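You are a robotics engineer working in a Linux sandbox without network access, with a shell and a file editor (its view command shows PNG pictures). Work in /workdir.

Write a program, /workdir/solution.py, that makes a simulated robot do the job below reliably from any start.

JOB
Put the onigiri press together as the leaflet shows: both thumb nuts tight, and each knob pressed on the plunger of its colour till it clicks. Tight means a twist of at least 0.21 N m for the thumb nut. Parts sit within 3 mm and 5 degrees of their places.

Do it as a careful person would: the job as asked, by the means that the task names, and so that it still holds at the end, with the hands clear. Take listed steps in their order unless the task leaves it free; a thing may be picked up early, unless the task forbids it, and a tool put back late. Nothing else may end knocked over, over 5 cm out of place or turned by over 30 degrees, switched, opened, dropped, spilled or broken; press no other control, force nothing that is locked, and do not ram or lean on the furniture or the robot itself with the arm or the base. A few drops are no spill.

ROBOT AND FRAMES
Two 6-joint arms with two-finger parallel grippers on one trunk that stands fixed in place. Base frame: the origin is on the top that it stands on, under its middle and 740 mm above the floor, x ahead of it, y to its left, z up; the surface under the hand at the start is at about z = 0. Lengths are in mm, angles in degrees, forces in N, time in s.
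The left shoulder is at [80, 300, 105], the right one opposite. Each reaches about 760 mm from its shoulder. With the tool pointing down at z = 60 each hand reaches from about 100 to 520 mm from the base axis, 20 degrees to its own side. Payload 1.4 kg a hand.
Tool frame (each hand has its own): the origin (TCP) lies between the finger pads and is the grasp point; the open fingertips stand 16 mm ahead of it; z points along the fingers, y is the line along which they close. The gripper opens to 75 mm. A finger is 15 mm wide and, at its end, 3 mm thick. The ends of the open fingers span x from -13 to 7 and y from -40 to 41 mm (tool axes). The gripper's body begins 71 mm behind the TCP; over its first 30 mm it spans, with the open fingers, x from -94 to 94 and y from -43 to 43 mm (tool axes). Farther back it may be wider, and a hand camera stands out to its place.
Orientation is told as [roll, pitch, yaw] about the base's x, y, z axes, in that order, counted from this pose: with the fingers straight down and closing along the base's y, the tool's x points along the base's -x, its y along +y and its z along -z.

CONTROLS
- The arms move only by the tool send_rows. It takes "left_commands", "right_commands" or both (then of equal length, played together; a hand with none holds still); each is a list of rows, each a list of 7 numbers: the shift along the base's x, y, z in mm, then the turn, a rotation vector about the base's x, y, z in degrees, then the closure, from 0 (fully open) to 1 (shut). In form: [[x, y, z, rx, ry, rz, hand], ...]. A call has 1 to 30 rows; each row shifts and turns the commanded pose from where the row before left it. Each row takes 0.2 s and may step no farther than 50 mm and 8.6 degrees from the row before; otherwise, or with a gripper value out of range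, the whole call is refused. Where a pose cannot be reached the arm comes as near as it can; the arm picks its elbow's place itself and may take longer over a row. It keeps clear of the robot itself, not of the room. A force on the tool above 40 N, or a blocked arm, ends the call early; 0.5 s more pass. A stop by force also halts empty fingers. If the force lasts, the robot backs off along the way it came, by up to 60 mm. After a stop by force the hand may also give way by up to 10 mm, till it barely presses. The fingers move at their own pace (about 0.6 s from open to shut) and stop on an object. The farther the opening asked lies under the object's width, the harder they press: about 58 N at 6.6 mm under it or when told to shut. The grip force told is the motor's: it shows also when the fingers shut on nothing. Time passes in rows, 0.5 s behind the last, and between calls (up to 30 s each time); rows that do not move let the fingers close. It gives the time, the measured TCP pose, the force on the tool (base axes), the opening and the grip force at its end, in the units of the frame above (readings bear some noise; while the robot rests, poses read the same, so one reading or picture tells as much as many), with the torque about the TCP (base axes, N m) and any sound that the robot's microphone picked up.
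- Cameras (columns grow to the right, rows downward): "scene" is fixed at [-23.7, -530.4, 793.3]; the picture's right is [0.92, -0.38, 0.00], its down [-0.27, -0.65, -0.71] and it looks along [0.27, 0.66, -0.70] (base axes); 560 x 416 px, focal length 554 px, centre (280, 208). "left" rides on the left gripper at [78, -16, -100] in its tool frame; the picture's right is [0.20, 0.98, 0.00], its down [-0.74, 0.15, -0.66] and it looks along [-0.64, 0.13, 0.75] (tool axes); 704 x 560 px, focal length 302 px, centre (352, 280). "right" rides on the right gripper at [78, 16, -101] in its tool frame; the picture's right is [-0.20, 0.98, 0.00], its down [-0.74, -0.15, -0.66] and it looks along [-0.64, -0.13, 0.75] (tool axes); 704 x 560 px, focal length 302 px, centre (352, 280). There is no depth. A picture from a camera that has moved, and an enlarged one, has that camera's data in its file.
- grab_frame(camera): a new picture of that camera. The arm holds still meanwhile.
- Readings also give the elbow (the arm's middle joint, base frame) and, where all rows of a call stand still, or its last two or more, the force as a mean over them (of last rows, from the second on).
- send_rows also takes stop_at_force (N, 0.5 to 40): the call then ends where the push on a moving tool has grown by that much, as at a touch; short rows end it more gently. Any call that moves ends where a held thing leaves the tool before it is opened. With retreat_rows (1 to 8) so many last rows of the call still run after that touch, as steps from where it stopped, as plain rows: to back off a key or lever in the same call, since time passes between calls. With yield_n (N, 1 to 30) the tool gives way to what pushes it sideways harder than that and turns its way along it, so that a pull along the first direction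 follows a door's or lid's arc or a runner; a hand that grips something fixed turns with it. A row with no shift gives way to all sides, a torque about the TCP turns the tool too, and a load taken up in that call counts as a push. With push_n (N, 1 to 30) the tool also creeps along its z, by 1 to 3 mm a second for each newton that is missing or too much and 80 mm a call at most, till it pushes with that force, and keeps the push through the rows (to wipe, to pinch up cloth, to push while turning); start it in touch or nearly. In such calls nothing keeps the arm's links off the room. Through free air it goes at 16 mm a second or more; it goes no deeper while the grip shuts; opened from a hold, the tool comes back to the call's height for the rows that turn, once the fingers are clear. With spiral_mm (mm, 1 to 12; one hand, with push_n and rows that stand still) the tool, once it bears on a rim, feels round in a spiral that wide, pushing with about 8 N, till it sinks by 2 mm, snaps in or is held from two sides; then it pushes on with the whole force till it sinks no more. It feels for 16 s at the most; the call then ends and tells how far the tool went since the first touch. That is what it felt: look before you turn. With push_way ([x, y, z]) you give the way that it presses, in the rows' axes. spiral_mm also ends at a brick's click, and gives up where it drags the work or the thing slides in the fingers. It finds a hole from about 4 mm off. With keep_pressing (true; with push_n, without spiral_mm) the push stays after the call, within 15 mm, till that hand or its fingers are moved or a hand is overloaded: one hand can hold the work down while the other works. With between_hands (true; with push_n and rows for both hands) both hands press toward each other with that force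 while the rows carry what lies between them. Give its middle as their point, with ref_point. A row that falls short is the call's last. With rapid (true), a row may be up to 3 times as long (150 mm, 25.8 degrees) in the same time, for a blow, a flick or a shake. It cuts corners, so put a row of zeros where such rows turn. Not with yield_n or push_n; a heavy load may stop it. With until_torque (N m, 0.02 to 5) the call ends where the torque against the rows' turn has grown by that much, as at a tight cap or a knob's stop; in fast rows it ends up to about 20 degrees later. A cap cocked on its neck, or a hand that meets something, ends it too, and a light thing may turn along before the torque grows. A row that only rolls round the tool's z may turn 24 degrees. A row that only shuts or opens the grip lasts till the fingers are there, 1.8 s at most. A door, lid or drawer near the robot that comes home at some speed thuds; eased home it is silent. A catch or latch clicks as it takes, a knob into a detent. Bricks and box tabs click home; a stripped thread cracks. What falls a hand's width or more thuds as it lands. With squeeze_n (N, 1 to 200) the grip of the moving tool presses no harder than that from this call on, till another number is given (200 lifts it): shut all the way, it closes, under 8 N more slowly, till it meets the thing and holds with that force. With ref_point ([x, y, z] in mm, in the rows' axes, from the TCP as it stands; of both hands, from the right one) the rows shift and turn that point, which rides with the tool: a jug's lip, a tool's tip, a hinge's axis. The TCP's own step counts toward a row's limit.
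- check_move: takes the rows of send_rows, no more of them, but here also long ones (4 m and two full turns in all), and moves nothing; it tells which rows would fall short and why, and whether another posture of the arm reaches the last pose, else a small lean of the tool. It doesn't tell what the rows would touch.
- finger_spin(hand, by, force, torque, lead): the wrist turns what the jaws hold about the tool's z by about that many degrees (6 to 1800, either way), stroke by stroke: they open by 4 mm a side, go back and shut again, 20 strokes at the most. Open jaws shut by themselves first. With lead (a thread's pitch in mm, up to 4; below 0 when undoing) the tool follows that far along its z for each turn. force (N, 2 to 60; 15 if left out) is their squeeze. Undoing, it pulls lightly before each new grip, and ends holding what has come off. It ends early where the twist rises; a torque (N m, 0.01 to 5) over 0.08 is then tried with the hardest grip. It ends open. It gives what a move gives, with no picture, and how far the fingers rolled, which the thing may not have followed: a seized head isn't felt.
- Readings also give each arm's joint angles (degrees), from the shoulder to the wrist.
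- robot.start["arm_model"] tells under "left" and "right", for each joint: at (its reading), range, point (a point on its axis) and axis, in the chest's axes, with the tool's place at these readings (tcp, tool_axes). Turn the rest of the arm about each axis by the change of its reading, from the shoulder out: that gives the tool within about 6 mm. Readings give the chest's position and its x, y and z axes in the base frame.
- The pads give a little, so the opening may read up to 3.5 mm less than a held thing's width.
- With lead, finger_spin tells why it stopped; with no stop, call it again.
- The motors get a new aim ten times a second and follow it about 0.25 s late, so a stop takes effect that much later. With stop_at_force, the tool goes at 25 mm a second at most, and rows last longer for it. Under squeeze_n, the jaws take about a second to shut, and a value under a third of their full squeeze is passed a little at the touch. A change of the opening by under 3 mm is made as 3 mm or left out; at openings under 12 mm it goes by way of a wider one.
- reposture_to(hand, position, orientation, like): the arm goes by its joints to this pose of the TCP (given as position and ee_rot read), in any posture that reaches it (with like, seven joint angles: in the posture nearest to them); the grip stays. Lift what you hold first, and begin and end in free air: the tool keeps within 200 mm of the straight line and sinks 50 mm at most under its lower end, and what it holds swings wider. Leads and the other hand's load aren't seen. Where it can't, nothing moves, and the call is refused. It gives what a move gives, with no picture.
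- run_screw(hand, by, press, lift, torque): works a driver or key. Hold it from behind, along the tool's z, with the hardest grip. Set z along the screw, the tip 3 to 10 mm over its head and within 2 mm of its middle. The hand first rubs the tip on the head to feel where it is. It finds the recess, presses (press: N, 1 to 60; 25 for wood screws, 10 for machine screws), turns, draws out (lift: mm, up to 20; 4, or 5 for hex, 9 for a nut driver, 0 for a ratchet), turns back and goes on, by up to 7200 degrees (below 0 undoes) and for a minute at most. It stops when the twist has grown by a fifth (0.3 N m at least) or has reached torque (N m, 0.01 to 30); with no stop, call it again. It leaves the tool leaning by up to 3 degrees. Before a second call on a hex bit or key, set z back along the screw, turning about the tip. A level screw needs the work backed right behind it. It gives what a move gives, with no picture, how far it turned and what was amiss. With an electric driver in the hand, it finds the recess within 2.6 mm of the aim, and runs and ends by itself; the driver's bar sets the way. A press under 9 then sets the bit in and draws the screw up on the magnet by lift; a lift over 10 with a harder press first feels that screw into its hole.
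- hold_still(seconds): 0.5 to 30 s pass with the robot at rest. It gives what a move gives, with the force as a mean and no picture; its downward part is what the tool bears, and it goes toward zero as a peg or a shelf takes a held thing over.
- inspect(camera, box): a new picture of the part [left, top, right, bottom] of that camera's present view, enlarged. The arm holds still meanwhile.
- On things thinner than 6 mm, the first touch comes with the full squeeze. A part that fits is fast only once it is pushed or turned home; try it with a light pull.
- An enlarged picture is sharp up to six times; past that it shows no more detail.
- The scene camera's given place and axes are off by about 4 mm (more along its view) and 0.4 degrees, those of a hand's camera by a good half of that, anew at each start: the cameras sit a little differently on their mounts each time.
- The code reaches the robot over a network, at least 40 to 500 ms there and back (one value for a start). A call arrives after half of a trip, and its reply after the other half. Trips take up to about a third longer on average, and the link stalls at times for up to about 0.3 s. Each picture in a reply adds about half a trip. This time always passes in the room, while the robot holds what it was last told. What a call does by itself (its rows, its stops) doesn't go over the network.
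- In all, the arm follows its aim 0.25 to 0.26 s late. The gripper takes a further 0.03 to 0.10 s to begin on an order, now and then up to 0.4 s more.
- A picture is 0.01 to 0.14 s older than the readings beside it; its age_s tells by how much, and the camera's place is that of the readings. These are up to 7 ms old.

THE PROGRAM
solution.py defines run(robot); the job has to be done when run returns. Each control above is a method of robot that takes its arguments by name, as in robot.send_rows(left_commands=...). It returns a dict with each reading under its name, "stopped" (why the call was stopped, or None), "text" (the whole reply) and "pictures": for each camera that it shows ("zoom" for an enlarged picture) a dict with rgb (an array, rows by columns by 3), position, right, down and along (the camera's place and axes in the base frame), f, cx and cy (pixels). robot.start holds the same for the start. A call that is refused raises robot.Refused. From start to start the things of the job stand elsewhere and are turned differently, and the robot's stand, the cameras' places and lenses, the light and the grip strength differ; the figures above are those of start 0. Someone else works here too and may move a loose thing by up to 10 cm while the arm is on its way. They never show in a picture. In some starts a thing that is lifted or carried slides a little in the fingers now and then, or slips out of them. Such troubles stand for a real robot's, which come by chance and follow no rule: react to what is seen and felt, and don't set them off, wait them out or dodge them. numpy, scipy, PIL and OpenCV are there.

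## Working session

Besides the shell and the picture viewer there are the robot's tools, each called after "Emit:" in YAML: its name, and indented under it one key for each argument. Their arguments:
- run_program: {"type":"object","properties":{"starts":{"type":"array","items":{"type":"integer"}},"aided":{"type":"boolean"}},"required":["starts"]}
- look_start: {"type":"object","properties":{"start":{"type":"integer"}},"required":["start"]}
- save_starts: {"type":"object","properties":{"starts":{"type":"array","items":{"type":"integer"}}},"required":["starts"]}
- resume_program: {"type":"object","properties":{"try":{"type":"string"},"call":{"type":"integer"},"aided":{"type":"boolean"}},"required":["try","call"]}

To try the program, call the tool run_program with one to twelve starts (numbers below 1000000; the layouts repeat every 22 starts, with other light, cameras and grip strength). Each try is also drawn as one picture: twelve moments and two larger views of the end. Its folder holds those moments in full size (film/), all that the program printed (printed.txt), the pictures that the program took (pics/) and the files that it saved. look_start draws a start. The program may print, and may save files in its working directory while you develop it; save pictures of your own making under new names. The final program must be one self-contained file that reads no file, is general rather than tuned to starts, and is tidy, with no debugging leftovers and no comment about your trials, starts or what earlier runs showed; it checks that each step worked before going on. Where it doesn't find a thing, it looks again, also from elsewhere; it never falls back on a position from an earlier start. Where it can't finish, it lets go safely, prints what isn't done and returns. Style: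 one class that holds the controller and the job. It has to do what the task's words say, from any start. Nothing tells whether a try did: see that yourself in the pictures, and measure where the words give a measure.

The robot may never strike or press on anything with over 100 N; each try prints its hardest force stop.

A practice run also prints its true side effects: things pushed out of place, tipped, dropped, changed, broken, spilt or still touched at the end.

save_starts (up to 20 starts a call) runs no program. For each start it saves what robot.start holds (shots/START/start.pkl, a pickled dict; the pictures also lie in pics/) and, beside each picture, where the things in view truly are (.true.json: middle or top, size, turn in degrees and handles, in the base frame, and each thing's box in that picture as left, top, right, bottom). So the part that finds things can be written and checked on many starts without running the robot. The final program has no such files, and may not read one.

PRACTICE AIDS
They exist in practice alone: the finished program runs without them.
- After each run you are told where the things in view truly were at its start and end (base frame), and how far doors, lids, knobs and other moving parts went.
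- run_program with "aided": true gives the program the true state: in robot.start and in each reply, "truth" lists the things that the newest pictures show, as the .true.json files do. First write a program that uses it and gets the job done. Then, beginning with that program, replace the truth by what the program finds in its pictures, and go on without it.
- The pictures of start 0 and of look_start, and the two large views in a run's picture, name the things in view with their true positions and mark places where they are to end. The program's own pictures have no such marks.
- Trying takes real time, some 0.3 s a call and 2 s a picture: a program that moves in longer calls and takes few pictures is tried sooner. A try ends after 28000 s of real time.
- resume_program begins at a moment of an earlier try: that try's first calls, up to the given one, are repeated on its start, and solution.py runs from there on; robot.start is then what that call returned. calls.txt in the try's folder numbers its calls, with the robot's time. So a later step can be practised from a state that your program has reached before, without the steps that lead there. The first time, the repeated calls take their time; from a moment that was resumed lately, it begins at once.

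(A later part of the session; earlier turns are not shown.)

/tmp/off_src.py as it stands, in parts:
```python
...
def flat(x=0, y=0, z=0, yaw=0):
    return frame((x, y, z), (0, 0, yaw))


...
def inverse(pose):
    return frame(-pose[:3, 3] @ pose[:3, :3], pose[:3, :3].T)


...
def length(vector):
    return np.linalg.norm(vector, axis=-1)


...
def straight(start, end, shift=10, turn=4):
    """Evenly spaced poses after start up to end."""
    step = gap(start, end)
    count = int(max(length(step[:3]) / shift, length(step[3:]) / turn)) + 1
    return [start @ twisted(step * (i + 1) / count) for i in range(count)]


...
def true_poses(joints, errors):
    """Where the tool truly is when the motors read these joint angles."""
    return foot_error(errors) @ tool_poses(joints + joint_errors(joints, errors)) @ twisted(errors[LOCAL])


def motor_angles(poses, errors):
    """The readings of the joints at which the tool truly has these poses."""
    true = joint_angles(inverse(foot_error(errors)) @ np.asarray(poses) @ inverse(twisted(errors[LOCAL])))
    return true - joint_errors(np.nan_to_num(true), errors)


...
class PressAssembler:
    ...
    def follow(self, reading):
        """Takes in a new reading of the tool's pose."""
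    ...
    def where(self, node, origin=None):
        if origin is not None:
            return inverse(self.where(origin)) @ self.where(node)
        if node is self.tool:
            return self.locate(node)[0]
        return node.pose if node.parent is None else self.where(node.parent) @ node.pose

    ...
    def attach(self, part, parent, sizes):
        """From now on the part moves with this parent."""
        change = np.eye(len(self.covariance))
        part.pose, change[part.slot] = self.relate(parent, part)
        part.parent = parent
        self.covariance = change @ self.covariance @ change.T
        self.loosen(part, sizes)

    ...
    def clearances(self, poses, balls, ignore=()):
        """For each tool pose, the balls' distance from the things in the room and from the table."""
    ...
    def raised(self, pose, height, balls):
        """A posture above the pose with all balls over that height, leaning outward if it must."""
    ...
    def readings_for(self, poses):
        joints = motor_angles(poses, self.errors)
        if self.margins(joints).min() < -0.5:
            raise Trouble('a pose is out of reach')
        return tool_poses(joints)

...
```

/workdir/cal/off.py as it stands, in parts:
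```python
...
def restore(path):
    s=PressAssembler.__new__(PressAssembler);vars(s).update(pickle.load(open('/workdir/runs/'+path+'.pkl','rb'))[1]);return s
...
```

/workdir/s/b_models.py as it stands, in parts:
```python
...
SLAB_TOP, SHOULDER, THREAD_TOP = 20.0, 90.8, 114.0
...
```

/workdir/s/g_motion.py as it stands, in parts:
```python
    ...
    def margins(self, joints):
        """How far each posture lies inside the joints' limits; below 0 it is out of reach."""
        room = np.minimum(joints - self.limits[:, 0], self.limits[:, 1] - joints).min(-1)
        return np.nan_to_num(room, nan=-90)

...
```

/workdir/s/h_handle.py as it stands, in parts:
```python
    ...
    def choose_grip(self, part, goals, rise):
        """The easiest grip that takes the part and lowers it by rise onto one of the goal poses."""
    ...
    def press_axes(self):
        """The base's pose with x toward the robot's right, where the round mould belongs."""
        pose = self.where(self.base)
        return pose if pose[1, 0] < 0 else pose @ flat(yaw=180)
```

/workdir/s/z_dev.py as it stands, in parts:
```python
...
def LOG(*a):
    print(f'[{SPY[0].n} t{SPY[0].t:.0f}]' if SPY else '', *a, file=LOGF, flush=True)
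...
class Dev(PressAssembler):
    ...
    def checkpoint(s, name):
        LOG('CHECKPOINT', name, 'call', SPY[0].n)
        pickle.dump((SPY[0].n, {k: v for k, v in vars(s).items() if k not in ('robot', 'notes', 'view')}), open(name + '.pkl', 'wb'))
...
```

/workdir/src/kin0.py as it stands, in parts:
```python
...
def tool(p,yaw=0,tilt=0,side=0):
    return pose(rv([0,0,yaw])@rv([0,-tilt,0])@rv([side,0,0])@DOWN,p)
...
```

```bash
cd /workdir; cat s/g_motion.py s/h_handle.py
```

```text
    # ------------------------------------------------------------ planning

    def held(self):
        return next((part for part in self.parts.values() if part.parent is self.tool), None)

    def margins(self, joints):
        """How far each posture lies inside the joints' limits; below 0 it is out of reach."""
        room = np.minimum(joints - self.limits[:, 0], self.limits[:, 1] - joints).min(-1)
        return np.nan_to_num(room, nan=-90)

    def balls(self, opening=None):
        """The outline of the gripper with what it holds, in the tool's axes."""
        balls, part = gripper_balls(self.reply['left_opening'] if opening is None else opening), self.held()
        if part:
            load = part_balls(part)
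            balls = np.r_[balls, np.c_[place(part.pose, load[:, :3]), load[:, 3]]]
        return balls

    def clearances(self, poses, balls, ignore=()):
        """For each tool pose, the balls' distance from the things in the room and from the table."""
        poses = np.asarray(poses)
        points, radii = balls[:, :3] @ poses[:, :3, :3].transpose(0, 2, 1) + poses[:, None, :3, 3], balls[:, 3]
        slant = np.radians(LEAFLET_LEAN)
        distances = np.minimum(block_distances(points, ROBOT_BLOCKS) - 4,
                               (self.leaflet - points[..., 0]) * np.cos(slant) + points[..., 2] * np.sin(slant))
        for part in self.parts.values():
            if part.pose is not None and part.parent is not self.tool and not any(part is other for other in ignore):
                local = place(inverse(self.where(part)), points)
                near = (abs(local - part.middle) < abs(part.corners - part.middle).max(0) + 70).all(-1)
                distances[near] = np.minimum(distances[near], block_distances(local[near], part.blocks))
        return (distances - radii).min(1), (points[..., 2] - radii).min(1)

    def raised(self, pose, height, balls):
        """A posture above the pose with all balls over that height, leaning outward if it must."""
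        outward = unit((pose[:3, 3] - ARM_FOOT) * [1, 1, 0])
        options = []
        for slide, tilt in [(slide, tilt) for tilt in range(0, 64, 4) for slide in (0, -30, 30, 60)]:
            turned = frame(pose[:3, 3] + slide * outward, frame(turn=tilt * np.cross(outward, UP))[:3, :3] @ pose[:3, :3])
            lowest = (place(turned, balls[:, :3])[:, 2] - balls[:, 3]).min()
            options.append((tilt + abs(slide), flat(z=max(height - lowest, 0)) @ turned))
        options = [option for _, option in sorted(options, key=lambda option: option[0])]
        joints = motor_angles(options, self.errors)
        fine = (self.margins(joints) > 1.5) & (self.clearances(options, balls)[0] > 8)
        return joints[fine.argmax()] if fine.any() else None

    def route(self, goal):
        """Postures from the present one to the goal that pass over all that stands on the table."""
        balls, start = self.balls(), self.tool.joints
        ends = true_poses(np.array([start, goal]), self.errors)
        end_room, end_height = self.clearances(ends, balls)
        for height in (0, 105, 135, 165, 200, 240):
            corners = [start, *[self.raised(end, height, balls) for end in ends if height], goal]
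            if any(corner is None for corner in corners):
                continue
            path = np.concatenate([np.linspace(a, b, int(abs(b - a).max() / 1.5) + 2)
                                   for a, b in zip(corners, corners[1:])])
            poses = true_poses(path, self.errors)
            room, above = self.clearances(poses, balls)
            sideways = length((poses[:, None, :2, 3] - ends[:, :2, 3]))
            turned = abs(path[:, None, 5] - [start[5], goal[5]])
            away = np.maximum(sideways + turned / 2 - 15, 0)
            need_room = np.minimum(18, (np.minimum(end_room - 1.5, 10) + 0.15 * away).min(1))
            need_height = np.minimum(98, (end_height - 3 + 0.8 * np.maximum(away - 25, 0)).min(1))
            if (room > need_room).all() and (above > need_height).all():
                return path
        return None

    # ------------------------------------------------------------ moving

    def take(self, reply):
        """Takes in the readings of a reply."""
        self.reply = reply
        self.follow(read_pose(reply))
        return reply

    def send(self, readings, closures=None, **options):
        """Commands these poses, one a row. Gives False if the robot stopped early."""
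        rows, command = [], self.command
        for number, pose in enumerate(readings):
            turn = rotation_vector(pose[:3, :3] @ command[:3, :3].T)
            self.closure = self.closure if closures is None else closures[number]
            rows.append([*map(float, (pose - command)[:3, 3]), *map(float, turn), float(self.closure)])
            command = pose
        for first in range(0, len(rows), 30):
            self.take(self.robot.send_rows(left_commands=rows[first:first + 30], **options))
            if self.reply['stopped']:
                self.command = self.tool.reading
                return False
        self.command = command
        return True

    def rows_along(self, path, shift=32, turn=7.5):
        """Poses a row apart along a dense path of postures, with a gentle start and end."""
        poses = np.concatenate([[self.command], tool_poses(path)[1:]])
        steps = [gap(a, b) for a, b in zip(poses, poses[1:])]
        progress = np.r_[0, np.cumsum([max(length(step[:3]) / shift, length(step[3:]) / turn, 1e-6) for step in steps])]
        count = int(progress[-1] + 2)
        paces = np.r_[0.5, np.ones(count - 2), 0.5]
        rows = []
        for mark in np.cumsum(paces) / paces.sum() * progress[-1]:
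            i = min(np.searchsorted(progress, mark), len(steps)) - 1
            rows.append(poses[i] @ twisted(steps[i] * (mark - progress[i]) / (progress[i + 1] - progress[i])))
        return rows

    def travel(self, goal):
        """Goes to a posture through free air."""
        path = self.route(goal)
        if path is None:
            raise Trouble('no free way for the arm')
        if not self.send(self.rows_along(path)):
            raise Trouble('the arm was stopped: %s' % self.reply['stopped'])

    def readings_for(self, poses):
        joints = motor_angles(poses, self.errors)
        if self.margins(joints).min() < -0.5:
            raise Trouble('a pose is out of reach')
        return tool_poses(joints)

    def glide(self, goal, shift=12, **options):
        """Moves the tool straight to a true pose. Gives False if it was stopped."""
        return self.send(straight(self.command, self.readings_for([goal])[0], shift), **options)

    def settle(self, goal, tolerance=0.5):
        """Brings the tool onto a true pose close by, against the friction of its joints."""
        for _ in range(5):
            reading = self.readings_for([goal])[0]
            miss = gap(self.tool.reading, reading)
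            if length(miss[:3]) < tolerance and length(miss[3:]) < 1.5 * tolerance:
                return
            if not self.send(straight(self.command, self.command @ twisted(0.8 * miss))):
                raise Trouble('the arm was stopped: %s' % self.reply['stopped'])

    def open_to(self, opening):
        self.send([self.command] * 2, [np.clip(1 - opening / 75.5, 0, 1)] * 2)

    # ------------------------------------------------------------ looking

    def look(self, *parts):
        """Takes a picture, enlarged to these parts if any are named, and learns from it."""
        box = None
        if parts:
            points = np.concatenate([place(self.where(part, self.camera), part.corners) for part in parts])
            spots = np.clip(pixels(self.lens, points[points[:, 2] > 20]), 0, self.frame_size)
            low, high = (spots.min(0), spots.max(0)) if len(spots) else (0, self.frame_size)
            size = np.clip(((high - low + 50) / self.frame_size).max(), 0.3, 1) * self.frame_size
            corner = np.clip((low + high - size) / 2, 0, self.frame_size - size)
            if size[0] < 0.85 * self.frame_size[0]:
                box = [int(value) for value in (*corner, *(corner + size))]
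        reply = self.robot.inspect(camera='left', box=box) if box else self.robot.grab_frame(camera='left')
        view = make_view(reply['pictures']['zoom' if box else 'left'])
        self.follow(view.read @ inverse(self.mount))
        fits = self.track(view)
        self.detect(view)
        return fits

    def in_view(self, joints, points):
        """For each posture and point, how well the camera would see it, from 0 to 1."""
        cameras = true_poses(joints, self.errors) @ self.camera.pose
        rays = points - cameras[:, None, :3, 3]
        seen = rays @ cameras[:, :3, :3]
        covered = silhouette(self.lens, place(inverse(self.camera.pose), gripper_faces(self.reply['left_opening'])))
        if self.held():
            covered |= silhouette(self.lens, place(self.where(self.held(), self.camera), self.held().mesh.faces))
        room = cv2.distanceTransform(np.pad(1 - covered[1:-1, 1:-1], 1), cv2.DIST_L2, 3)
        room[420:] = 0
        spots = np.int32(np.clip(pixels(self.lens, seen), 0, self.frame_size - 1))
        free = room[spots[..., 1], spots[..., 0]] * seen[..., 2] / self.lens.f
        steep = -unit(rays)[..., 2]
        behind = np.min([block_distances(points - share * rays, ROBOT_BLOCKS) for share in (0.15, 0.3, 0.5)], 0)
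        return (np.clip((free - 10) / 45, 0, 1) * np.clip((steep - 0.35) / 0.4, 0, 1)
                * np.clip((620 - length(rays)) / 220, 0, 1) * (behind > 10)), length(rays)

    def view_points(self, points, weights=None, close=False):
        """Goes to a posture from which the camera sees many of the points, and not the last one again."""
        random = np.random.default_rng(len(self.visited))
        joints = random.uniform([-115, -50, 15, 30, 50, -110], [115, 60, 135, 86, 130, 110], (5000, 6))
        joints[:, 3] = np.minimum(random.uniform(150, 195, len(joints)) - joints[:, 1:3].sum(1), 85)
        joints = joints[(self.margins(joints) > 2) & (joints[:, 1:4].sum(1) > 145)]
        poses, balls = true_poses(joints, self.errors), self.balls()
        joints = joints[(poses[:, 2, :3] @ balls[:, :3].T + poses[:, 2, 3:] - balls[:, 3]).min(1) > 112]
        worth, distance = self.in_view(joints, points)
        worth = worth * (np.clip(1.3 - distance / 700, 0, 1) if close else 1)
        worth = np.average(worth, 1, weights)
        effort = abs((joints - self.tool.joints) * [1.5, 1, 1, 1, 1, 0.7]).max(1)
        worth = worth * (1 - effort / 500)
        for earlier in self.visited[-3:]:
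            worth *= 0.6 + 0.4 * np.clip(abs(joints - earlier).max(1) / 30, 0, 1)
        for best in np.argsort(-worth)[:40]:
            room = self.clearances(true_poses(joints[[best]], self.errors), balls)[0][0]
            if room > 25 and self.route(joints[best]) is not None:
                self.visited.append(joints[best])
                return self.travel(joints[best])
        raise Trouble('no place to look from')

    def survey(self, wanted):
        """Looks round until the wanted parts are found, first where they seem or were last seen to be."""
        grid = np.array([(x, y, 15) for x in range(20, 600, 45) for y in range(-260, 800, 45)], float)
        grid = grid[(length(grid - ARM_FOOT) < 660) & (block_distances(grid, ROBOT_BLOCKS) > 25)]
        unseen, checked = np.ones(len(grid)), {}
        for _ in range(24):
            missing = [part for part in wanted if not part.sure]
            if not missing:
                return True
            hinted = [part for part in missing if part.pose is not None and checked.get(part.name, 0) < 2]
            if hinted:
                part = min(hinted, key=lambda part: length((self.where(part) - self.where(self.tool))[:2, 3]))
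                checked[part.name] = checked.get(part.name, 0) + 1
                part.score *= 0.5
                self.view_points(place(self.where(part), part.corners[::len(part.corners) // 8]), close=True)
            else:
                likely = np.ones(len(grid))
                if self.base.pose is not None:
                    likely += 4 * (abs(grid[:, 1] - self.base.pose[1, 3] + 40) < 300) * (grid[:, 0] < self.leaflet)
                self.view_points(grid, unseen * likely)
            self.look()
            if hinted and not part.sure:
                self.look(part)
            unseen *= 1 - 0.9 * self.in_view(self.tool.joints[None], grid)[0][0] ** 2
            self.place_leaflet()
        return all(part.sure for part in wanted)

    def place_leaflet(self):
        """The leaflet stands behind all the parts."""
        if self.bar.sure:
            farthest = max(place(self.where(part), part.corners)[:, 0].max() for part in self.known())
            self.reached = max(self.reached, farthest)
            self.leaflet = self.reached + 10

    # ------------------------------------------------------------ picking and placing

    def strain(self, poses):
        """A cost for each true tool pose that grows toward the joints' limits; infinite beyond."""
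        margins = self.margins(motor_angles(poses, self.errors))
        return np.where(margins > 1.5, np.exp(-np.maximum(margins, 0) / 5), np.inf)

    def backed_off(self, poses, part):
        """The tool poses drawn back along the fingers, till these stand clear over the part."""
        poses = np.array(poses)
        top = place(self.where(part), part.corners)[:, 2].max()
        tips = poses[..., 2, 3] + 16 * poses[..., 2, 2]
        poses[..., :3, 3] += poses[..., :3, 2] * ((top + 14 - tips) / np.minimum(poses[..., 2, 2], -0.5))[..., None]
        return poses

    def choose_grip(self, part, goals, rise):
        """The easiest grip that takes the part and lowers it by rise onto one of the goal poses."""
        ways, goals = grips(part), np.array(goals)
        holds = np.array([way.pose for way in ways])
        picks = self.where(part) @ holds
        hovers = self.backed_off(picks, part)
        puts = goals[:, None] @ holds
        costs = (np.array([way.cost for way in ways]) + self.strain(picks) + self.strain(hovers)
                 + self.strain(flat(z=8) @ picks))
        rolls = motor_angles(np.r_[picks, puts.reshape(-1, 4, 4)], self.errors)[:, 5].reshape(-1, len(ways))
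        costs = costs + sum(self.strain(flat(z=z) @ puts.reshape(-1, 4, 4)) for z in (0, rise)).reshape(-1, len(ways))
        costs = costs + np.nan_to_num(abs(rolls[0]) + abs(rolls[1:])) / 400
        best, pick_room = None, {}
        for flat_index in np.argsort(costs, axis=None):
            goal, i = divmod(flat_index, len(ways))
            if not np.isfinite(costs[goal, i]) or (best and costs[goal, i] > best.cost):
                break
            way = ways[i]
            if i not in pick_room:
                pick_room[i] = max((self.room_along(hovers[i], picks[i], opening, part) + gain, opening)
                                   for opening, gain in ((min(way.width + 24, 75), 2), (way.width + 12, 0)))
            room, opening = pick_room[i]
            if room > 4 and (best is None or costs[goal, i] + max(12 - room, 0) / 5 < best.cost):
                room = min(room, self.room_along(flat(z=rise) @ puts[goal, i], puts[goal, i], way.width + 8, part) + 2)
            cost = costs[goal, i] + max(12 - room, 0) / 5
            if room > 4 and (best is None or cost < best.cost):
                best = Record(way=way, goal=goal, opening=opening, cost=cost)
        return best

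    def room_along(self, start, end, opening, part):
        """How far the empty gripper stays from all things but this part on a straight move."""
        poses, balls = [start] + straight(start, end, 15), gripper_balls(opening)
        room, _ = self.clearances(poses, balls, [part])
        return min(room.min(), self.clearances([end], balls[balls[:, 3] > 0])[1][0])

    def pick(self, part, goals, rise):
        """Finds the part and grips it so that it can go to one of the poses that goals() gives."""
        for _ in range(6):
            if not self.survey([part]):
                raise Trouble('the %s is not to be found' % part.name)
            plan, planned_at = self.choose_grip(part, goals(), rise), self.where(part)
            if plan is None:
                return None

            def in_place():
                shift = gap(planned_at, self.where(part))
                return part.sure and length(shift[:3]) < 6 and (length(shift[3:]) < 8 or not part.period)

            def grip_pose():
                return self.where(part) @ plan.way.pose

            self.closure = 1 - plan.opening / 75.5
            above = self.raised(self.backed_off(grip_pose(), part), 105, self.balls(plan.opening))
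            if above is not None:
                self.travel(above)
                self.look()
            if not in_place():
                continue
            self.travel(motor_angles([self.backed_off(grip_pose(), part)], self.errors)[0])
            if part.name not in self.look(part):
                part.sure = False
            if not in_place() or self.room_along(self.where(self.tool), grip_pose(), plan.opening, part) < 1:
                continue
            if self.glide(grip_pose()):
                self.settle(grip_pose(), 0.9)
                if self.grip(part, plan.way):
                    return plan
            self.open_to(plan.opening)
            self.glide(self.backed_off(self.where(self.tool), part))
            part.sure = False
        raise Trouble('the %s could not be gripped' % part.name)

    def grip(self, part, way):
        """Shuts the fingers on the part, which squares it between the pads."""
        self.send([self.command] * 3, [1] * 3)
        if abs(self.reply['left_opening'] - way.width + 1) > 4:
            return False
        self.attach(part, self.tool, (0.4, 3, 0.4, 2, 0.7, 3))
        squared = part.kind in ('plate', 'bar', 'nut') or length(way.jaws[:2, 3]) > 1
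        axes = adjoint(inverse(way.jaws))
        information = axes.T @ np.diag([0, 16, 0, 6, 0, 6 * squared]) @ axes
        slope = self.relate(self.tool, part)[1]
        self.learn(slope, information, information @ gap(part.pose, inverse(way.pose)))
        self.width = self.reply['left_opening']
        return True

    def holding(self):
        return abs(self.reply['left_opening'] - self.width) < 3

    def lift(self, height):
        """Raises the tool straight up by the height, or as far as it can go."""
        start = self.where(self.tool)
        poses = [flat(z=z) @ start for z in np.arange(1, height + 1)]
        reach = np.cumprod(self.margins(motor_angles(poses, self.errors)) > 0.7).sum()
        if reach:
            self.glide(poses[reach - 1], 8)

    def line_up(self, part, target, height, beside, tolerance=0.6):
        """Holds the part this high over the pose that target() gives, by pictures of both."""
        def goal():
            return flat(z=height) @ target() @ inverse(part.pose)

        for _ in range(5):
            self.settle(goal(), tolerance)
            fits = self.look(part, *beside)
            miss = gap(flat(z=height) @ target(), self.where(part))
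            self.said('line_up', part.name, height, miss, 'hand', six(part.pose))
            if not self.holding():
                return False
            if length(miss[:2]) < 1.3 * tolerance and length(miss[3:]) < 2 * tolerance:
                return True
        return True

    def lower(self, part, target, press=1.0):
        """Lowers the part onto the target pose, and gives how far above that it came to rest."""
        goal = self.readings_for([flat(z=-press) @ target() @ inverse(part.pose)])[0]
        goal = frame((self.command - self.tool.reading)[:3, 3] * [1, 1, 0]) @ goal
        self.send(straight(self.command, goal, 4), stop_at_force=14)
        miss = gap(target(), self.where(part))
        self.said('lowered', miss, self.reply['left_contact_force'], self.reply['stopped'], gap(self.tool.reading, self.command))
        return miss[2]

    def release(self, part, parent):
        """Opens the fingers a little and draws them back."""
        self.attach(part, parent, (0.7, 0.7, 0.7, 1, 1, 1.5))
        self.open_to(min(self.width + 11, 75))
        self.lift(max(place(self.where(part), part.corners)[:, 2].max() + 28 - self.where(self.tool)[2, 3], 10))

    def said(self, *words):
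        pass

    def fit_part(self, part, seat, entry, beside):
        """Takes a part to the pose that seat() gives; entry is how far it slides down into it."""
        turns = np.arange(0, 360, part.period or 15)
        plan = self.pick(part, lambda: [seat() @ flat(yaw=turn) for turn in turns], entry + 12)
        if plan is None:
            raise Trouble('no grip for the %s' % part.name)
        self.said('plan', part.name, plan.way.tilt, plan.opening, plan.cost, 'width', self.width, plan.way.width)

        def target():
            return seat() @ flat(yaw=turns[plan.goal])

        self.lift(25)
        self.look(part)
        self.travel(motor_angles([flat(z=entry + 10) @ target() @ inverse(part.pose)], self.errors)[0])
        self.look()
        self.line_up(part, target, entry + 3, beside)
        self.lower(part, target)
        self.release(part, self.base)
        self.look(part, *beside)
        self.said('placed', part.name, gap(target(), self.where(part)))

    def stud(self, shape):
        return self.where(self.plate) @ flat(PITCH * (list(COLOURS).index(shape) - 1))

    def press_axes(self):
        """The base's pose with x toward the robot's right, where the round mould belongs."""
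        pose = self.where(self.base)
        return pose if pose[1, 0] < 0 else pose @ flat(yaw=180)
```

```bash
cd /workdir; cat s/z_dev.py x/t2.py cal/off.py build.sh; cat s/c_vision.py
```

```text
# ---------------------------------------------------------------- DEV ONLY
import time, pickle, os, traceback
np.set_printoptions(precision=2, suppress=True, linewidth=200)
class Spy:
    def __init__(s, robot): s.r = robot; s.start = robot.start; s.Refused = robot.Refused; s.n = 0; s.t = 0; s.last = None
    def __getattr__(s, name):
        def call(**k):
            s.n += 1; r = getattr(s.r, name)(**k); s.t = r.get('time_s', s.t); s.last = r
            if name not in ('grab_frame', 'inspect'):
                t = r['text']; extra = [l for l in t.splitlines() if not l.startswith(('left_', 'right_', 'time_s', 'chest', 'left joints', 'right joints'))]
                if extra or r.get('stopped'): LOG('   <', name, r.get('stopped'), ' | '.join(extra)[:300])
            return r
        return call
LOGF = open('log.txt', 'w'); SPY = []
def LOG(*a):
    print(f'[{SPY[0].n} t{SPY[0].t:.0f}]' if SPY else '', *a, file=LOGF, flush=True)
def six(T): return np.r_[T[:3, 3], rotation_vector(T[:3, :3])]
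class Dev(PressAssembler):
    npic = 0
    def __init__(s, robot):
        SPY.append(Spy(robot)); s.notes = []; super().__init__(SPY[0])
    def note(s, view, part, fit, contrast=None):
        s.view = view
        if fit is not None: s.notes.append((part, fit, contrast))
    def look(s, *a, **k):
        s.notes = []; s.view = None; t0 = time.process_time(); fits = super().look(*a, **k)
        if s.view is not None:
            im = s.view.rgb[..., ::-1].copy()
            for part, fit, contrast in s.notes:
                if contrast is None or fit.good:
                    for (u, v), e in zip(pixels(s.view, place(fit.pose, fit.points)), fit.errors):
                        cv2.circle(im, (int(u * 8 - 4), int(v * 8 - 4)), 7, ((255, 0, 0) if fit.good else (0, 0, 255)) if abs(e) < 1.2 else (0, 0, 0), -1, cv2.LINE_AA, 3)
            cv2.imwrite(f'fit{SPY[0].n:04d}.jpg', im)
        LOG(f'  look x{(s.view.f if s.view else 0) / s.lens.f:.1f} {time.process_time() - t0:.1f}s', '; '.join(
            f"{''.join(w[:3] for w in p.name.split())}{'' if c is None else '?'}{'' if f.good else '!'} q{f.quality:.2f} v{f.share:.1f}" + (f' s{f.surprise:.0f}' if getattr(f, 'surprise', 0) > 6 else '') + (f' c{f.colour:.1f}' if f.colour < .6 else '')
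            for p, f, c in s.notes if (c is None and f.share > .25) or f.good))
        return fits
    def state(s):
        for p in s.parts.values():
            if p.pose is not None: LOG('    ', p.name, 'sure' if p.sure else 'hint', six(s.where(p)))
        LOG('    errors', s.errors, 'cam', gap(s.mount, s.camera.pose))
    def park_right(s):
        C = read_pose(s.robot.start, 'right'); rows = []
        for G in (frame((370, -297, 150), DOWN), flat(260, -420, 160, -30) @ frame(turn=DOWN)):
            for T in straight(C, G, 30, 7):
                rows.append([*map(float, (T - C)[:3, 3]), *map(float, rotation_vector(T[:3, :3] @ C[:3, :3].T)), 0.0]); C = T
        s.robot.send_rows(right_commands=rows)
    def said(s, *w): LOG(*[round(float(x), 2) if isinstance(x, (float, np.floating)) else x for x in w])
    def checkpoint(s, name):
        LOG('CHECKPOINT', name, 'call', SPY[0].n)
        pickle.dump((SPY[0].n, {k: v for k, v in vars(s).items() if k not in ('robot', 'notes', 'view')}), open(name + '.pkl', 'wb'))
    @classmethod
    def restore(cls, robot, path):
        s = cls.__new__(cls); SPY.append(Spy(robot)); SPY[0].n, d = pickle.load(open('/workdir/runs/' + path + '.pkl', 'rb'))
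        vars(s).update(d); s.robot = SPY[0]; s.notes = []; return s
def run(robot):
    a = Dev(robot)
    try:
        a.park_right()
        a.glide(flat(z=25) @ a.where(a.tool))
        a.look()
        LOG('survey', a.survey(list(a.parts.values())), len(a.visited), 'cpu', time.process_time())
        a.checkpoint('survey')
        P = a.parts
        a.fit_part(a.plate, lambda: a.press_axes() @ flat(z=SLAB_TOP), 10, [])
        a.checkpoint('plate')
        for s in ('heart', 'triangle', 'round'):
            a.fit_part(P[s + ' ring'], lambda: a.stud(s) @ flat(z=PLATE_TOP), 6.5, [a.plate])
        a.checkpoint('rings')
        for s in ('heart', 'triangle', 'round'):
            r = P[s + ' ring']
            a.fit_part(P[s + ' plunger'], lambda: a.where(r) @ flat(z=STUD_TOP - PLATE_TOP), 29.6, [r])
        a.checkpoint('plungers')
        a.fit_part(a.bar, lambda: a.press_axes() @ flat(z=SHOULDER), 36, [])
        a.checkpoint('bar')
        a.state()
    except Exception:
        LOG(traceback.format_exc())
import os;os.environ['OMP_NUM_THREADS']='1';os.environ['OPENBLAS_NUM_THREADS']='1'
import sys,pickle,glob,time,json
exec(compile(''.join(open(f).read() for f in sorted(glob.glob('/workdir/s/[a-x]_*.py'))),'/tmp/off_src.py','exec'))
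open('/tmp/off_src.py','w').write(''.join(open(f).read() for f in sorted(glob.glob('/workdir/s/[a-x]_*.py'))))
np.set_printoptions(precision=2, suppress=True, linewidth=200)
def six(T): return np.r_[T[:3, 3], rotation_vector(T[:3, :3])]
def tpose(t):
    T=flat(*t['centre'][:2],0,t['yaw']);n=t['name']
    return T@flat(0,-4.3 if 'triangle' in n else .8 if 'heart' in n else 0)
def restore(path):
    s=PressAssembler.__new__(PressAssembler);vars(s).update(pickle.load(open('/workdir/runs/'+path+'.pkl','rb'))[1]);return s
FILL={7:[('green knob',250,420)],3:[('thumb nut',300,430)],20:[('thumb nut',330,350)]}
def layout(k):
    a=PressAssembler(Record(start=pickle.load(open(f'/workdir/shots/{k}/start.pkl','rb'))))
    th=json.load(open(f'/workdir/shots/{k}/pics/000_right.true.json'))['things']+[dict(name=n,centre=[x,y,0],yaw=0) for n,x,y in FILL.get(k,[])]
    for t in th:
        for p in a.parts.values():
            if p.pose is None and (t['name'].split()[-2:]==p.name.split()[-2:] or p.kind=='base' and 'press base' in t['name']):
                a.assume(p,None,tpose(t),ON_TABLE);p.sure=True;break
    a.place_leaflet();return a
#!/bin/bash
# ./build.sh x/foo.py -> dev build with that script ; ./build.sh -> final build
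cd /workdir
if [ -n "$1" ]; then cat s/[a-x]_*.py s/z_dev.py $1 > solution.py; else cat s/[a-y]_*.py > solution.py; fi
python3 -m py_compile solution.py && wc -l solution.py
# ---------------------------------------------------------------- pictures

def make_view(picture):
    """A picture with its lens and the pose of its camera as the motors read it."""
    axes = Rotation.from_matrix(np.stack([picture[key] for key in ('right', 'down', 'along')], 1))
    return Record(rgb=np.asarray(picture['rgb']), f=picture['f'], cache={},
                  centre=np.array([picture['cx'], picture['cy']], float),
                  read=frame(picture['position'], axes.as_matrix()))


def shrunk(view, factor):
    if factor == 1:
        return view
    if factor not in view.cache:
        rgb = cv2.resize(view.rgb, None, fx=1 / factor, fy=1 / factor, interpolation=cv2.INTER_AREA)
        view.cache[factor] = Record(rgb=rgb, f=view.f / factor, centre=view.centre / factor, cache={})
    return view.cache[factor]


def pixels(view, points):
    return points[..., :2] / np.maximum(points[..., 2:], 1) * view.f + view.centre


def in_picture(view, points, border=3):
    spots = pixels(view, points)
    size = np.array(view.rgb.shape[1::-1])
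    return (points[:, 2] > 20) & (spots > border).all(1) & (spots < size - border).all(1)


def hidden(points, faces):
    """Which points lie behind one of the triangles, all in the camera's axes."""
    normal = np.cross(faces[:, 1] - faces[:, 0], faces[:, 2] - faces[:, 0])
    offset = (normal * faces[:, 0]).sum(1)
    front = offset < -1e-6
    faces, normal = faces[front], normal[front] / offset[front, None]
    points = np.float32(points - 0.4 * unit(points))
    behind = points @ np.float32(normal.T) > 1
    for i in range(3):
        behind &= points @ np.float32(np.cross(faces[:, i], faces[:, (i + 1) % 3]).T) <= 0
    return behind.any(1)


def edge_points(view, mesh, pose, cover):
    """Points along the visible edges, their normals in the picture, which are mere creases, and their share."""
    ends = place(pose, mesh.edges[:, :2])
    normals = mesh.edges[:, 2:] @ pose[:3, :3].T
    facing = (normals * ends.sum(1)[:, None]).sum(2) < 0
    crease = facing.all(1) & ((normals[:, 0] * normals[:, 1]).sum(1) < 0.82)
    drawn = np.flatnonzero(((facing[:, 0] != facing[:, 1]) | crease) & (ends[:, :, 2] > 20).all(1))
    spans = np.diff(pixels(view, ends[drawn]), axis=1)[:, 0]
    reach = np.r_[0, np.cumsum(length(spans))]
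    marks = np.arange(2, reach[-1], max(4, reach[-1] / 900))
    which = np.searchsorted(reach, marks) - 1
    along = ((marks - reach[which]) / length(spans)[which])[:, None]
    points = mesh.edges[drawn[which], 0] * (1 - along) + mesh.edges[drawn[which], 1] * along
    seen = place(pose, points)
    own = ~hidden(seen, place(pose, mesh.faces))
    shown = own & in_picture(view, seen)
    shown[shown] = ~hidden(seen[shown], cover)
    share = (seen[shown, 2] ** 2).sum() / max((seen[own, 2] ** 2).sum(), 1)
    return points[shown], unit(spans[which[shown], ::-1] * [1, -1]), crease[drawn[which[shown]]], share


def edge_strength(view, spots, normals):
    """The change of colour across each normal, at a row of spots for each."""
    if 'slopes' not in view.cache:
        lab = cv2.cvtColor(np.float32(view.rgb) / 255, cv2.COLOR_RGB2Lab) * np.float32([0.7, 1, 1])
        lab = cv2.GaussianBlur(lab, (0, 0), 0.8)
        view.cache['slopes'] = cv2.Sobel(lab, -1, 1, 0) / 8, cv2.Sobel(lab, -1, 0, 1) / 8
    across, down = [cv2.remap(slope, np.float32(spots - 0.5), None, cv2.INTER_LINEAR)
                    for slope in view.cache['slopes']]
    return length(across * normals[:, None, :1] + down * normals[:, None, 1:])


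def best_shift(view, spots, normals, radius):
    """The shift in the picture that lays the spots on edges best."""
    steps = np.arange(-int(radius), int(radius) + 1)
    shifts = np.stack(np.meshgrid(steps, steps), -1).reshape(-1, 2)
    score = np.tanh(edge_strength(view, spots[:, None] + shifts, normals) / 4).mean(0)
    return shifts[np.argmax(score - 0.04 * (length(shifts) / radius) ** 2)]


def nearest_edges(view, spots, normals, radius):
    """How far along its normal each spot lies from an edge, and how clear that edge is."""
    steps = np.arange(-radius - 1, radius + 1.1, 0.5)
    rows = spots[:, None] + steps[:, None] * normals[:, None]
    sideways = (normals[:, ::-1] * [1, -1])[:, None]
    strength = np.mean([edge_strength(view, rows + side * sideways, normals)
                        for side in (-1.5, 0, 1.5)], 0)
    before, here, after = strength[:, :-2], strength[:, 1:-1], strength[:, 2:]
    peak = (here >= before) & (here > after)
    best = np.argmax(peak * np.tanh(here / 6) * np.exp(-0.7 * (steps[1:-1] / radius) ** 2), 1)
    pick = np.arange(len(best)), best
    bend = np.minimum(before[pick] - 2 * here[pick] + after[pick], -1e-6)
    between = 0.25 * (before[pick] - after[pick]) / bend * peak[pick]
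    return steps[best + 1] + between, np.tanh(here[pick] / 4) ** 2 * peak[pick]


def fit_edges(view, mesh, guess, spread, cover):
    """Lays a mesh on the picture's edges, from a guess of its pose with this covariance.

    Gives the pose in the camera's axes, the picture's own evidence as an information matrix and
    vector about the guess, the share of edges in view and the share of those that were found.
    """
    middle = mesh.edges[:, 0].mean(0)
    moves = adjoint(frame(-middle))[:3]
    doubt = 2.5 * np.sqrt(np.linalg.eigvalsh(moves @ spread @ moves.T)[-1])
    doubt *= view.f / max(length(place(guess, middle)), 60)
    coarse = 4 if doubt > 40 else 2 if doubt > 16 else 1
    rounds = [(factor, radius) for factor in (4, 2) if factor <= coarse for radius in (6, 4)]
    rounds += [(1, radius) for radius in ((5, 3, 2, 2) if rounds else (6, 4, 3, 2, 2))]
    prior, pose = np.linalg.inv(spread + 1e-6 * np.eye(6)), guess
    for number, (factor, radius) in enumerate(rounds):
        small = shrunk(view, factor)
        points, normals, creases, share = edge_points(small, mesh, pose, cover)
        if len(points) < 10:
            return None
        goals = pixels(small, place(pose, points))
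        if number == 0 and doubt > 3:
            goals = goals + best_shift(small, goals[::2], normals[::2], min(doubt / factor, 22))
        misses, clarity = nearest_edges(small, goals, normals, radius)
        goals = goals + misses[:, None] * normals
        for step in range(4):
            seen = place(pose, points)
            errors = ((goals - pixels(small, seen)) * normals).sum(1)
            slope = np.c_[normals, -(normals * seen[:, :2]).sum(1) / seen[:, 2]] * small.f / seen[:, 2:]
            slope = slope @ pose[:3, :3]
            slope = np.c_[slope, np.radians(np.cross(points, slope))]
            weights = clarity / (1 + (4 * (errors if step else misses) / radius) ** 2) / 4
            information = slope.T @ (slope * weights[:, None])
            offset = gap(guess, pose)
            pull = slope.T @ (weights * errors)
            pose = pose @ twisted(np.linalg.solve(information + prior, pull - prior @ offset))
    found, counts = np.sqrt(clarity) * (abs(errors) < 1.2), np.where(creases, 0.35, 1)
    thirds = [np.average(found[third], weights=counts[third])
              for third in np.array_split(np.argsort(points[:, 0]), 3)]
    return Record(pose=pose, information=information, pull=pull + information @ offset, share=share,
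                  quality=0.7 * np.mean(thirds) + 0.3 * min(thirds), points=points, errors=errors)


def paint_maps(view):
    """For each paint, how much every pixel looks like it, from 0 to 1."""
    if 'paints' not in view.cache:
        smooth = cv2.GaussianBlur(np.float32(view.rgb) / 255, (0, 0), 1)
        hue, rich, bright = cv2.split(cv2.cvtColor(smooth, cv2.COLOR_RGB2HSV))
        hue = np.where(hue > 270, hue - 360, hue)

        def ramp(values, *marks):
            return np.float32(np.interp(values, marks, (0, 1, 1, 0)[:len(marks)]))

        lit = ramp(bright, 0.06, 0.14)
        view.cache['paints'] = {
            'red': ramp(hue, -40, -25, 8, 16) * ramp(rich, 0.12, 0.25) * lit,
            'pink': ramp(hue, -75, -55, -6, 4) * ramp(rich, 0.05, 0.14) * lit,
            'yellow': ramp(hue + 25 * np.minimum(rich, 0.9), 48, 56, 85, 95) * ramp(rich, 0.2, 0.4) * lit,
            'green': ramp(hue, 65, 85, 150, 170) * ramp(rich, 0.08, 0.2) * lit,
            'wood': ramp(hue, 24, 42, 52, 62) * ramp(rich, 0.1, 0.2, 0.62, 0.75) * lit,
            'grey': 1 - ramp(rich * (bright + 0.1), 0.1, 0.2) * lit,
        }
        view.cache['paints']['grey'] *= 1 - ramp(bright, 0.7, 0.85)
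    return view.cache['paints']


def fill(canvas, triangles, value=1):
    for corners in np.int32(np.clip(triangles, -2000, 4000) * 4):
        cv2.fillConvexPoly(canvas, corners, int(value), shift=2)
    return canvas


def silhouette(view, faces):
    """The pixels that triangles in the camera's axes cover."""
    faces = faces[(faces[:, :, 2] > 5).all(1)]
    return fill(np.zeros(view.rgb.shape[:2], np.uint8), pixels(view, faces) - 0.5)


def colour_match(view, mesh, pose, cover):
    """How well the picture shows the mesh's paints on its visible faces."""
    painted = mesh.paint != ''
    faces, paints = place(pose, mesh.faces[painted]), mesh.paint[painted]
    sizes = -(np.cross(faces[:, 1] - faces[:, 0], faces[:, 2] - faces[:, 0]) * unit(faces.mean(1))).sum(1)
    random = np.random.default_rng(0)
    which = random.choice(len(faces), 300, p=np.maximum(sizes, 0) / np.maximum(sizes, 0).sum())
    points = (faces[which] * random.dirichlet((1, 1, 1), 300)[:, :, None]).sum(1)
    shown = in_picture(view, points) & ~hidden(points, np.concatenate([cover, place(pose, mesh.faces)]))
    spots, maps = pixels(view, points[shown]).astype(int), paint_maps(view)
    values = [maps[paint][row, column] for paint, (column, row) in zip(paints[which[shown]], spots)]
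    return np.mean(values) if values else 0.0


def candidates(view, camera, part, rest, blocked, count=3):
    """Poses on the table at which the part, resting that way, would explain the picture's colours.

    The picture is mapped onto a level plane through the part, where its template is slid and turned.
    """
    scale, eye = 4 if part.kind in ('base', 'bar') else 2, camera[:3, 3]
    painted = ~np.isin(part.mesh.paint, ['', 'grey'] if part.kind == 'plate' else [''])
    faces, paints = place(rest, part.mesh.faces[painted]), part.mesh.paint[painted]
    radius, level = length(faces[..., :2]).max(), min(faces[..., 2].max(), 20)
    corner, size = np.array([-80.0, -320.0]), (760 // scale, 1160 // scale)
    lens = np.array([[view.f, 0, view.centre[0] - 0.5], [0, view.f, view.centre[1] - 0.5], [0, 0, 1]])
    mapping = lens @ camera[:3, :3].T @ np.c_[scale * np.eye(3)[:, :2], np.r_[corner, level] - eye]

    def from_above(image):
        return cv2.warpPerspective(np.float32(image), mapping, size,
                                   flags=cv2.INTER_LINEAR | cv2.WARP_INVERSE_MAP)

    columns, rows = np.meshgrid(np.arange(size[0]), np.arange(size[1]))
    depth = mapping[2, 0] * columns + mapping[2, 1] * rows + mapping[2, 2]
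    free = from_above(blocked == 0) * (depth > 40) * (depth < 600)
    maps = {paint: from_above(paint_maps(view)[paint]) * free for paint in dict.fromkeys(paints)}
    if part.kind in ('base', 'bar'):
        windows = [cv2.boundingRect(np.uint8(free > 0.5))]
    else:
        central = maps[paints[len(paints) // 2]]
        blobs = cv2.morphologyEx(np.uint8(central > 0.5), cv2.MORPH_OPEN, np.ones((2, 2)))
        windows = [blob[:4] for blob in cv2.connectedComponentsWithStats(blobs)[2][1:] if blob[4] > 90]
    period = part.period if lean(rest) < 1 or lean(rest) > 179 else 360
    yaws = np.arange(0, period or 1, 4 if radius > 100 else 8 if radius > 60 else 15)
    found = []
    for left, top, width, height in windows:
        if min(width, height) < 5:
            continue
        middle = corner + scale * np.array([left + width / 2, top + height / 2])
        centre = faces[..., 2].mean()
        anchor = eye[:2] + (middle - eye[:2]) * (eye[2] - centre) / (eye[2] - level)
        for yaw in yaws:
            points = place(flat(*anchor, yaw=yaw), faces) - eye
            stretch = (level - eye[2]) / np.minimum(points[..., 2:], -30)
            spots = (eye[:2] + points[..., :2] * stretch - middle) / scale
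            half = np.int32(abs(spots).max((0, 1))) + 5
            labels = np.zeros(2 * half[::-1] + 1, np.uint8)
            for label, paint in enumerate(maps, 1):
                fill(labels, spots[paints == paint] + half, label)
            low = np.maximum([left, top] - half, 0)
            crop = np.s_[low[1]:top + height + half[1], low[0]:left + width + half[0]]

            def total(image, template):
                return cv2.filter2D(np.float32(image[crop]), -1, np.float32(template) / template.sum(),
                                    borderType=cv2.BORDER_CONSTANT)

            score = 0
            for label, paint in enumerate(maps, 1):
                inside = np.uint8(labels == label)
                around = cv2.dilate(inside, np.ones((16 // scale + 1,) * 2)) - inside
                shown = total(free, inside)
                score += (total(maps[paint], inside) / np.maximum(shown, 0.6)
                          - total(maps[paint], around) / np.maximum(total(free, around), 0.5))
            _, best, _, spot = cv2.minMaxLoc(score / len(maps))
            moved = (corner + scale * (low + spot) - middle) * (eye[2] - centre) / (eye[2] - level)
            found.append((best, anchor + moved, yaw))
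    chosen = []
    for score, spot, yaw in sorted(found, key=lambda entry: -entry[0]):
        alike = [length(spot - other) < 25 and abs((yaw - turn + period / 2) % (period or 1) - period / 2) < 25
                 for _, other, turn in chosen]
        if score > (0.25 if part.kind == 'bar' else 0.5) and len(chosen) < count and not any(alike):
            chosen.append((score, spot, yaw))
    return [(score, flat(*spot, yaw=yaw) @ rest) for score, spot, yaw in chosen]
```

Emit:
run_program:
  starts: [5]

```text
start 5: the program ran to its end; ended at 58 s after 31 calls; force stops 0; side effects: press plate is still touched; picture: runs/015_start5/film.png
truly, at the start (base frame, mm): onigiri press base middle [364.0, 183.0, 57.0], turned -90.0 degrees; mould plate middle [465.0, 170.0, 9.0], turned -88.0 degrees; heart ring middle [187.0, 376.0, 18.0], turned 123.0 degrees; heart plunger middle [105.0, 135.0, 45.0], turned 74.0 degrees; triangle ring middle [101.0, 58.0, 18.0], turned 153.0 degrees; triangle plunger middle [253.0, 5.0, 45.0], turned -172.0 degrees; round ring middle [212.0, 185.0, 18.0], turned -95.0 degrees; round plunger middle [186.0, -77.0, 45.0], turned -74.0 degrees; guide bar middle [534.0, 145.0, 6.0], turned -89.0 degrees; pink knob middle [266.0, 109.0, 15.0], turned 69.0 degrees; yellow knob middle [375.0, 359.0, 15.0], turned -156.0 degrees; green knob middle [229.0, 274.0, 15.0], turned 94.0 degrees; thumb nut middle [509.0, 396.0, 9.0], turned -7.0 degrees; thumb nut middle [519.0, 315.0, 9.0], turned 105.0 degrees; green divider middle [320.0, -275.0, 25.0], turned -90.0 degrees; green divider middle [320.0, -235.0, 25.0], turned -90.0 degrees
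truly, at the end (base frame, mm): onigiri press base middle [364.0, 183.0, 57.0], turned -90.0 degrees; mould plate middle [463.0, 171.0, 24.0], turned -88.0 degrees; heart ring middle [187.0, 376.0, 18.0], turned 123.0 degrees; heart plunger middle [105.0, 135.0, 45.0], turned 74.0 degrees; triangle ring middle [101.0, 58.0, 18.0], turned 153.0 degrees; triangle plunger middle [253.0, 5.0, 45.0], turned -172.0 degrees; round ring middle [212.0, 185.0, 18.0], turned -95.0 degrees; round plunger middle [186.0, -77.0, 45.0], turned -74.0 degrees; guide bar middle [534.0, 145.0, 6.0], turned -89.0 degrees; pink knob middle [266.0, 109.0, 15.0], turned 69.0 degrees; yellow knob middle [375.0, 359.0, 15.0], turned -156.0 degrees; green knob middle [229.0, 274.0, 15.0], turned 94.0 degrees; thumb nut middle [509.0, 396.0, 9.0], turned -7.0 degrees; thumb nut middle [519.0, 315.0, 9.0], turned 105.0 degrees; pink band middle [240.0, -390.0, 50.0], turned -90.0 degrees; bento box middle [370.0, -425.0, 23.0], turned -90.0 degrees
```

View /workdir/start0/pics/000_scene.png

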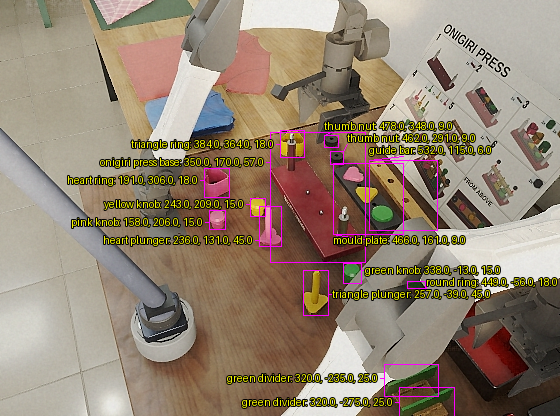

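```bash
cd /workdir; tail -12 runs/015_start5/log.txt | cut -c1-250; cat > /tmp/r1.py <<'E'
exec(open('/workdir/cal/off.py').read())
a=restore('015_start5/survey')
part=a.plate
seat=lambda: a.press_axes() @ flat(z=SLAB_TOP)
plan=a.choose_grip(part,[seat()],22)
print(plan.way.tilt,plan.opening,plan.cost)
G=a.where(part)@plan.way.pose
a.follow(a.readings_for([G])[0]); a.attach(part,a.tool,np.ones(6)); a.reply=dict(a.reply,left_opening=55.4)
for h in (15,25):
    try: a.follow(a.readings_for([flat(z=h)@G])[0])
    except Exception as e: print(h,e)
print(a.tool.joints)
goal=motor_angles([flat(z=20)@seat()@inverse(part.pose)],a.errors)[0];print(goal)
balls=a.balls();ends=true_poses(np.array([a.tool.joints,goal]),a.errors);print(a.clearances(ends,balls),a.leaflet)
for h in (105,135,165): print(h,[a.raised(e,h,balls) for e in ends])
E
python3 /tmp/r1.py
```

```text
[31 t58]   look x1.3 0.1s guibar q0.93 v0.3; moupla q0.85 v0.6
[31 t58] Traceback (most recent call last):
  File "solution.py", line 1400, in run
    a.fit_part(a.plate, lambda: a.press_axes() @ flat(z=SLAB_TOP), 10, [])
    ~~~~~~~~~~^^^^^^^^^^^^^^^^^^^^^^^^^^^^^^^^^^^^^^^^^^^^^^^^^^^^^^^^^^^^
  File "solution.py", line 1319, in fit_part
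    self.travel(motor_angles([flat(z=entry + 10) @ target() @ inverse(part.pose)], self.errors)[0])
    ~~~~~~~~~~~^^^^^^^^^^^^^^^^^^^^^^^^^^^^^^^^^^^^^^^^^^^^^^^^^^^^^^^^^^^^^^^^^^^^^^^^^^^^^^^^^^^^
  File "solution.py", line 1040, in travel
    raise Trouble('no free way for the arm')
RuntimeError: no free way for the arm

0 68.0 1.865075843613873
[ 23.8   38.72  70.81  68.62  89.84 -65.4 ]
[ 28.68  16.54 100.53  61.41  89.81 -61.91]
(array([26.98,  8.94]), array([24.78, 39.81])) 553.3048333455353
105 [array([ 23.87,  35.24,  57.18,  81.75,  90.23, -65.31]), array([ 28.59,  15.1 ,  87.46,  75.96,  89.81, -61.99])]
135 [array([ 23.99,  32.73,  53.4 ,  84.03,  90.63, -65.2 ]), array([ 28.56,  15.7 ,  79.85,  82.97,  89.81, -62.02])]
165 [array([ 24.29,  26.18,  55.66,  80.32,  91.49, -65.03]), array([ 28.75,  13.55,  74.56,  86.42,  90.3 , -61.82])]
```

```bash
cd /workdir; cat >> /tmp/r1.py <<'E'
self=a;start=a.tool.joints;end_room, end_height = self.clearances(ends, balls)
for height in (0, 105, 135, 165, 200, 240):
    corners = [start, *[self.raised(end, height, balls) for end in ends if height], goal]
    if any(c is None for c in corners): print(height,'none');continue
    path = np.concatenate([np.linspace(a, b, int(abs(b - a).max() / 1.5) + 2) for a, b in zip(corners, corners[1:])])
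    poses = true_poses(path, self.errors)
    room, above = self.clearances(poses, balls)
    sideways = length((poses[:, None, :2, 3] - ends[:, :2, 3]))
    turned = abs(path[:, None, 5] - [start[5], goal[5]])
    away = np.maximum(sideways + turned / 2 - 15, 0)
    need_room = np.minimum(18, (np.minimum(end_room - 1.5, 10) + 0.15 * away).min(1))
    need_height = np.minimum(98, (end_height - 3 + 0.8 * np.maximum(away - 25, 0)).min(1))
    i=np.argmin(room-need_room);print(height,i,len(path),room[i],need_room[i],poses[i,:3,3],(above-need_height).min())
E
python3 /tmp/r1.py | tail -6
```

```text
0 14 21 2.736733514568394 10.120551797390831 [386.82 175.48  57.82] 0.4761250114486657
105 26 44 7.560804462378675 9.869236429000912 [385.2  175.87 127.98] 3.0
135 39 48 7.313615863815453 7.4431698826055275 [359.04 180.04 109.26] 3.0
165 37 45 6.697715885687031 7.4431698826055275 [361.91 178.47 108.85] 3.0
200 53 57 6.674946151474618 7.4431698826055275 [362.02 178.4   87.63] 3.0
240 61 65 6.677225773117009 7.4431698826055275 [364.07 177.27  87.11] 3.0
```

```bash
cd /workdir; python3 - <<'E'
import re
p='s/g_motion.py';t=open(p).read()
t=t.replace('''            path = np.concatenate([np.linspace(a, b, int(abs(b - a).max() / 1.5) + 2)
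                                   for a, b in zip(corners, corners[1:])])
''','''            path = np.concatenate([self.leg(a, b) for a, b in zip(corners, corners[1:])])
''')
t=t.replace('''    def route(self, goal):
''','''    def leg(self, start, end):
        """Close postures from one to the other: straight up or down if one is over the other."""
        first, last = true_poses(np.array([start, end]), self.errors)
        if length((last - first)[:2, 3]) < 35 and abs(end[5] - start[5]) < 30:
            path = motor_angles([first] + straight(first, last, 6, 1.5), self.errors)
            if self.margins(path).min() > 0:
                return path
        return np.linspace(start, end, int(abs(end - start).max() / 1.5) + 2)

    def route(self, goal):
''')
t=t.replace("np.minimum(end_room - 1.5, 10)","np.minimum(end_room - 2.5, 10)")
open(p,'w').write(t)
p='x/t2.py';t=open(p).read()
t=t.replace("LOG(traceback.format_exc())","LOG(traceback.format_exc()); a.checkpoint('error')")
open(p,'w').write(t)
E
./build.sh x/t2.py
```

```text
1421 solution.py
```

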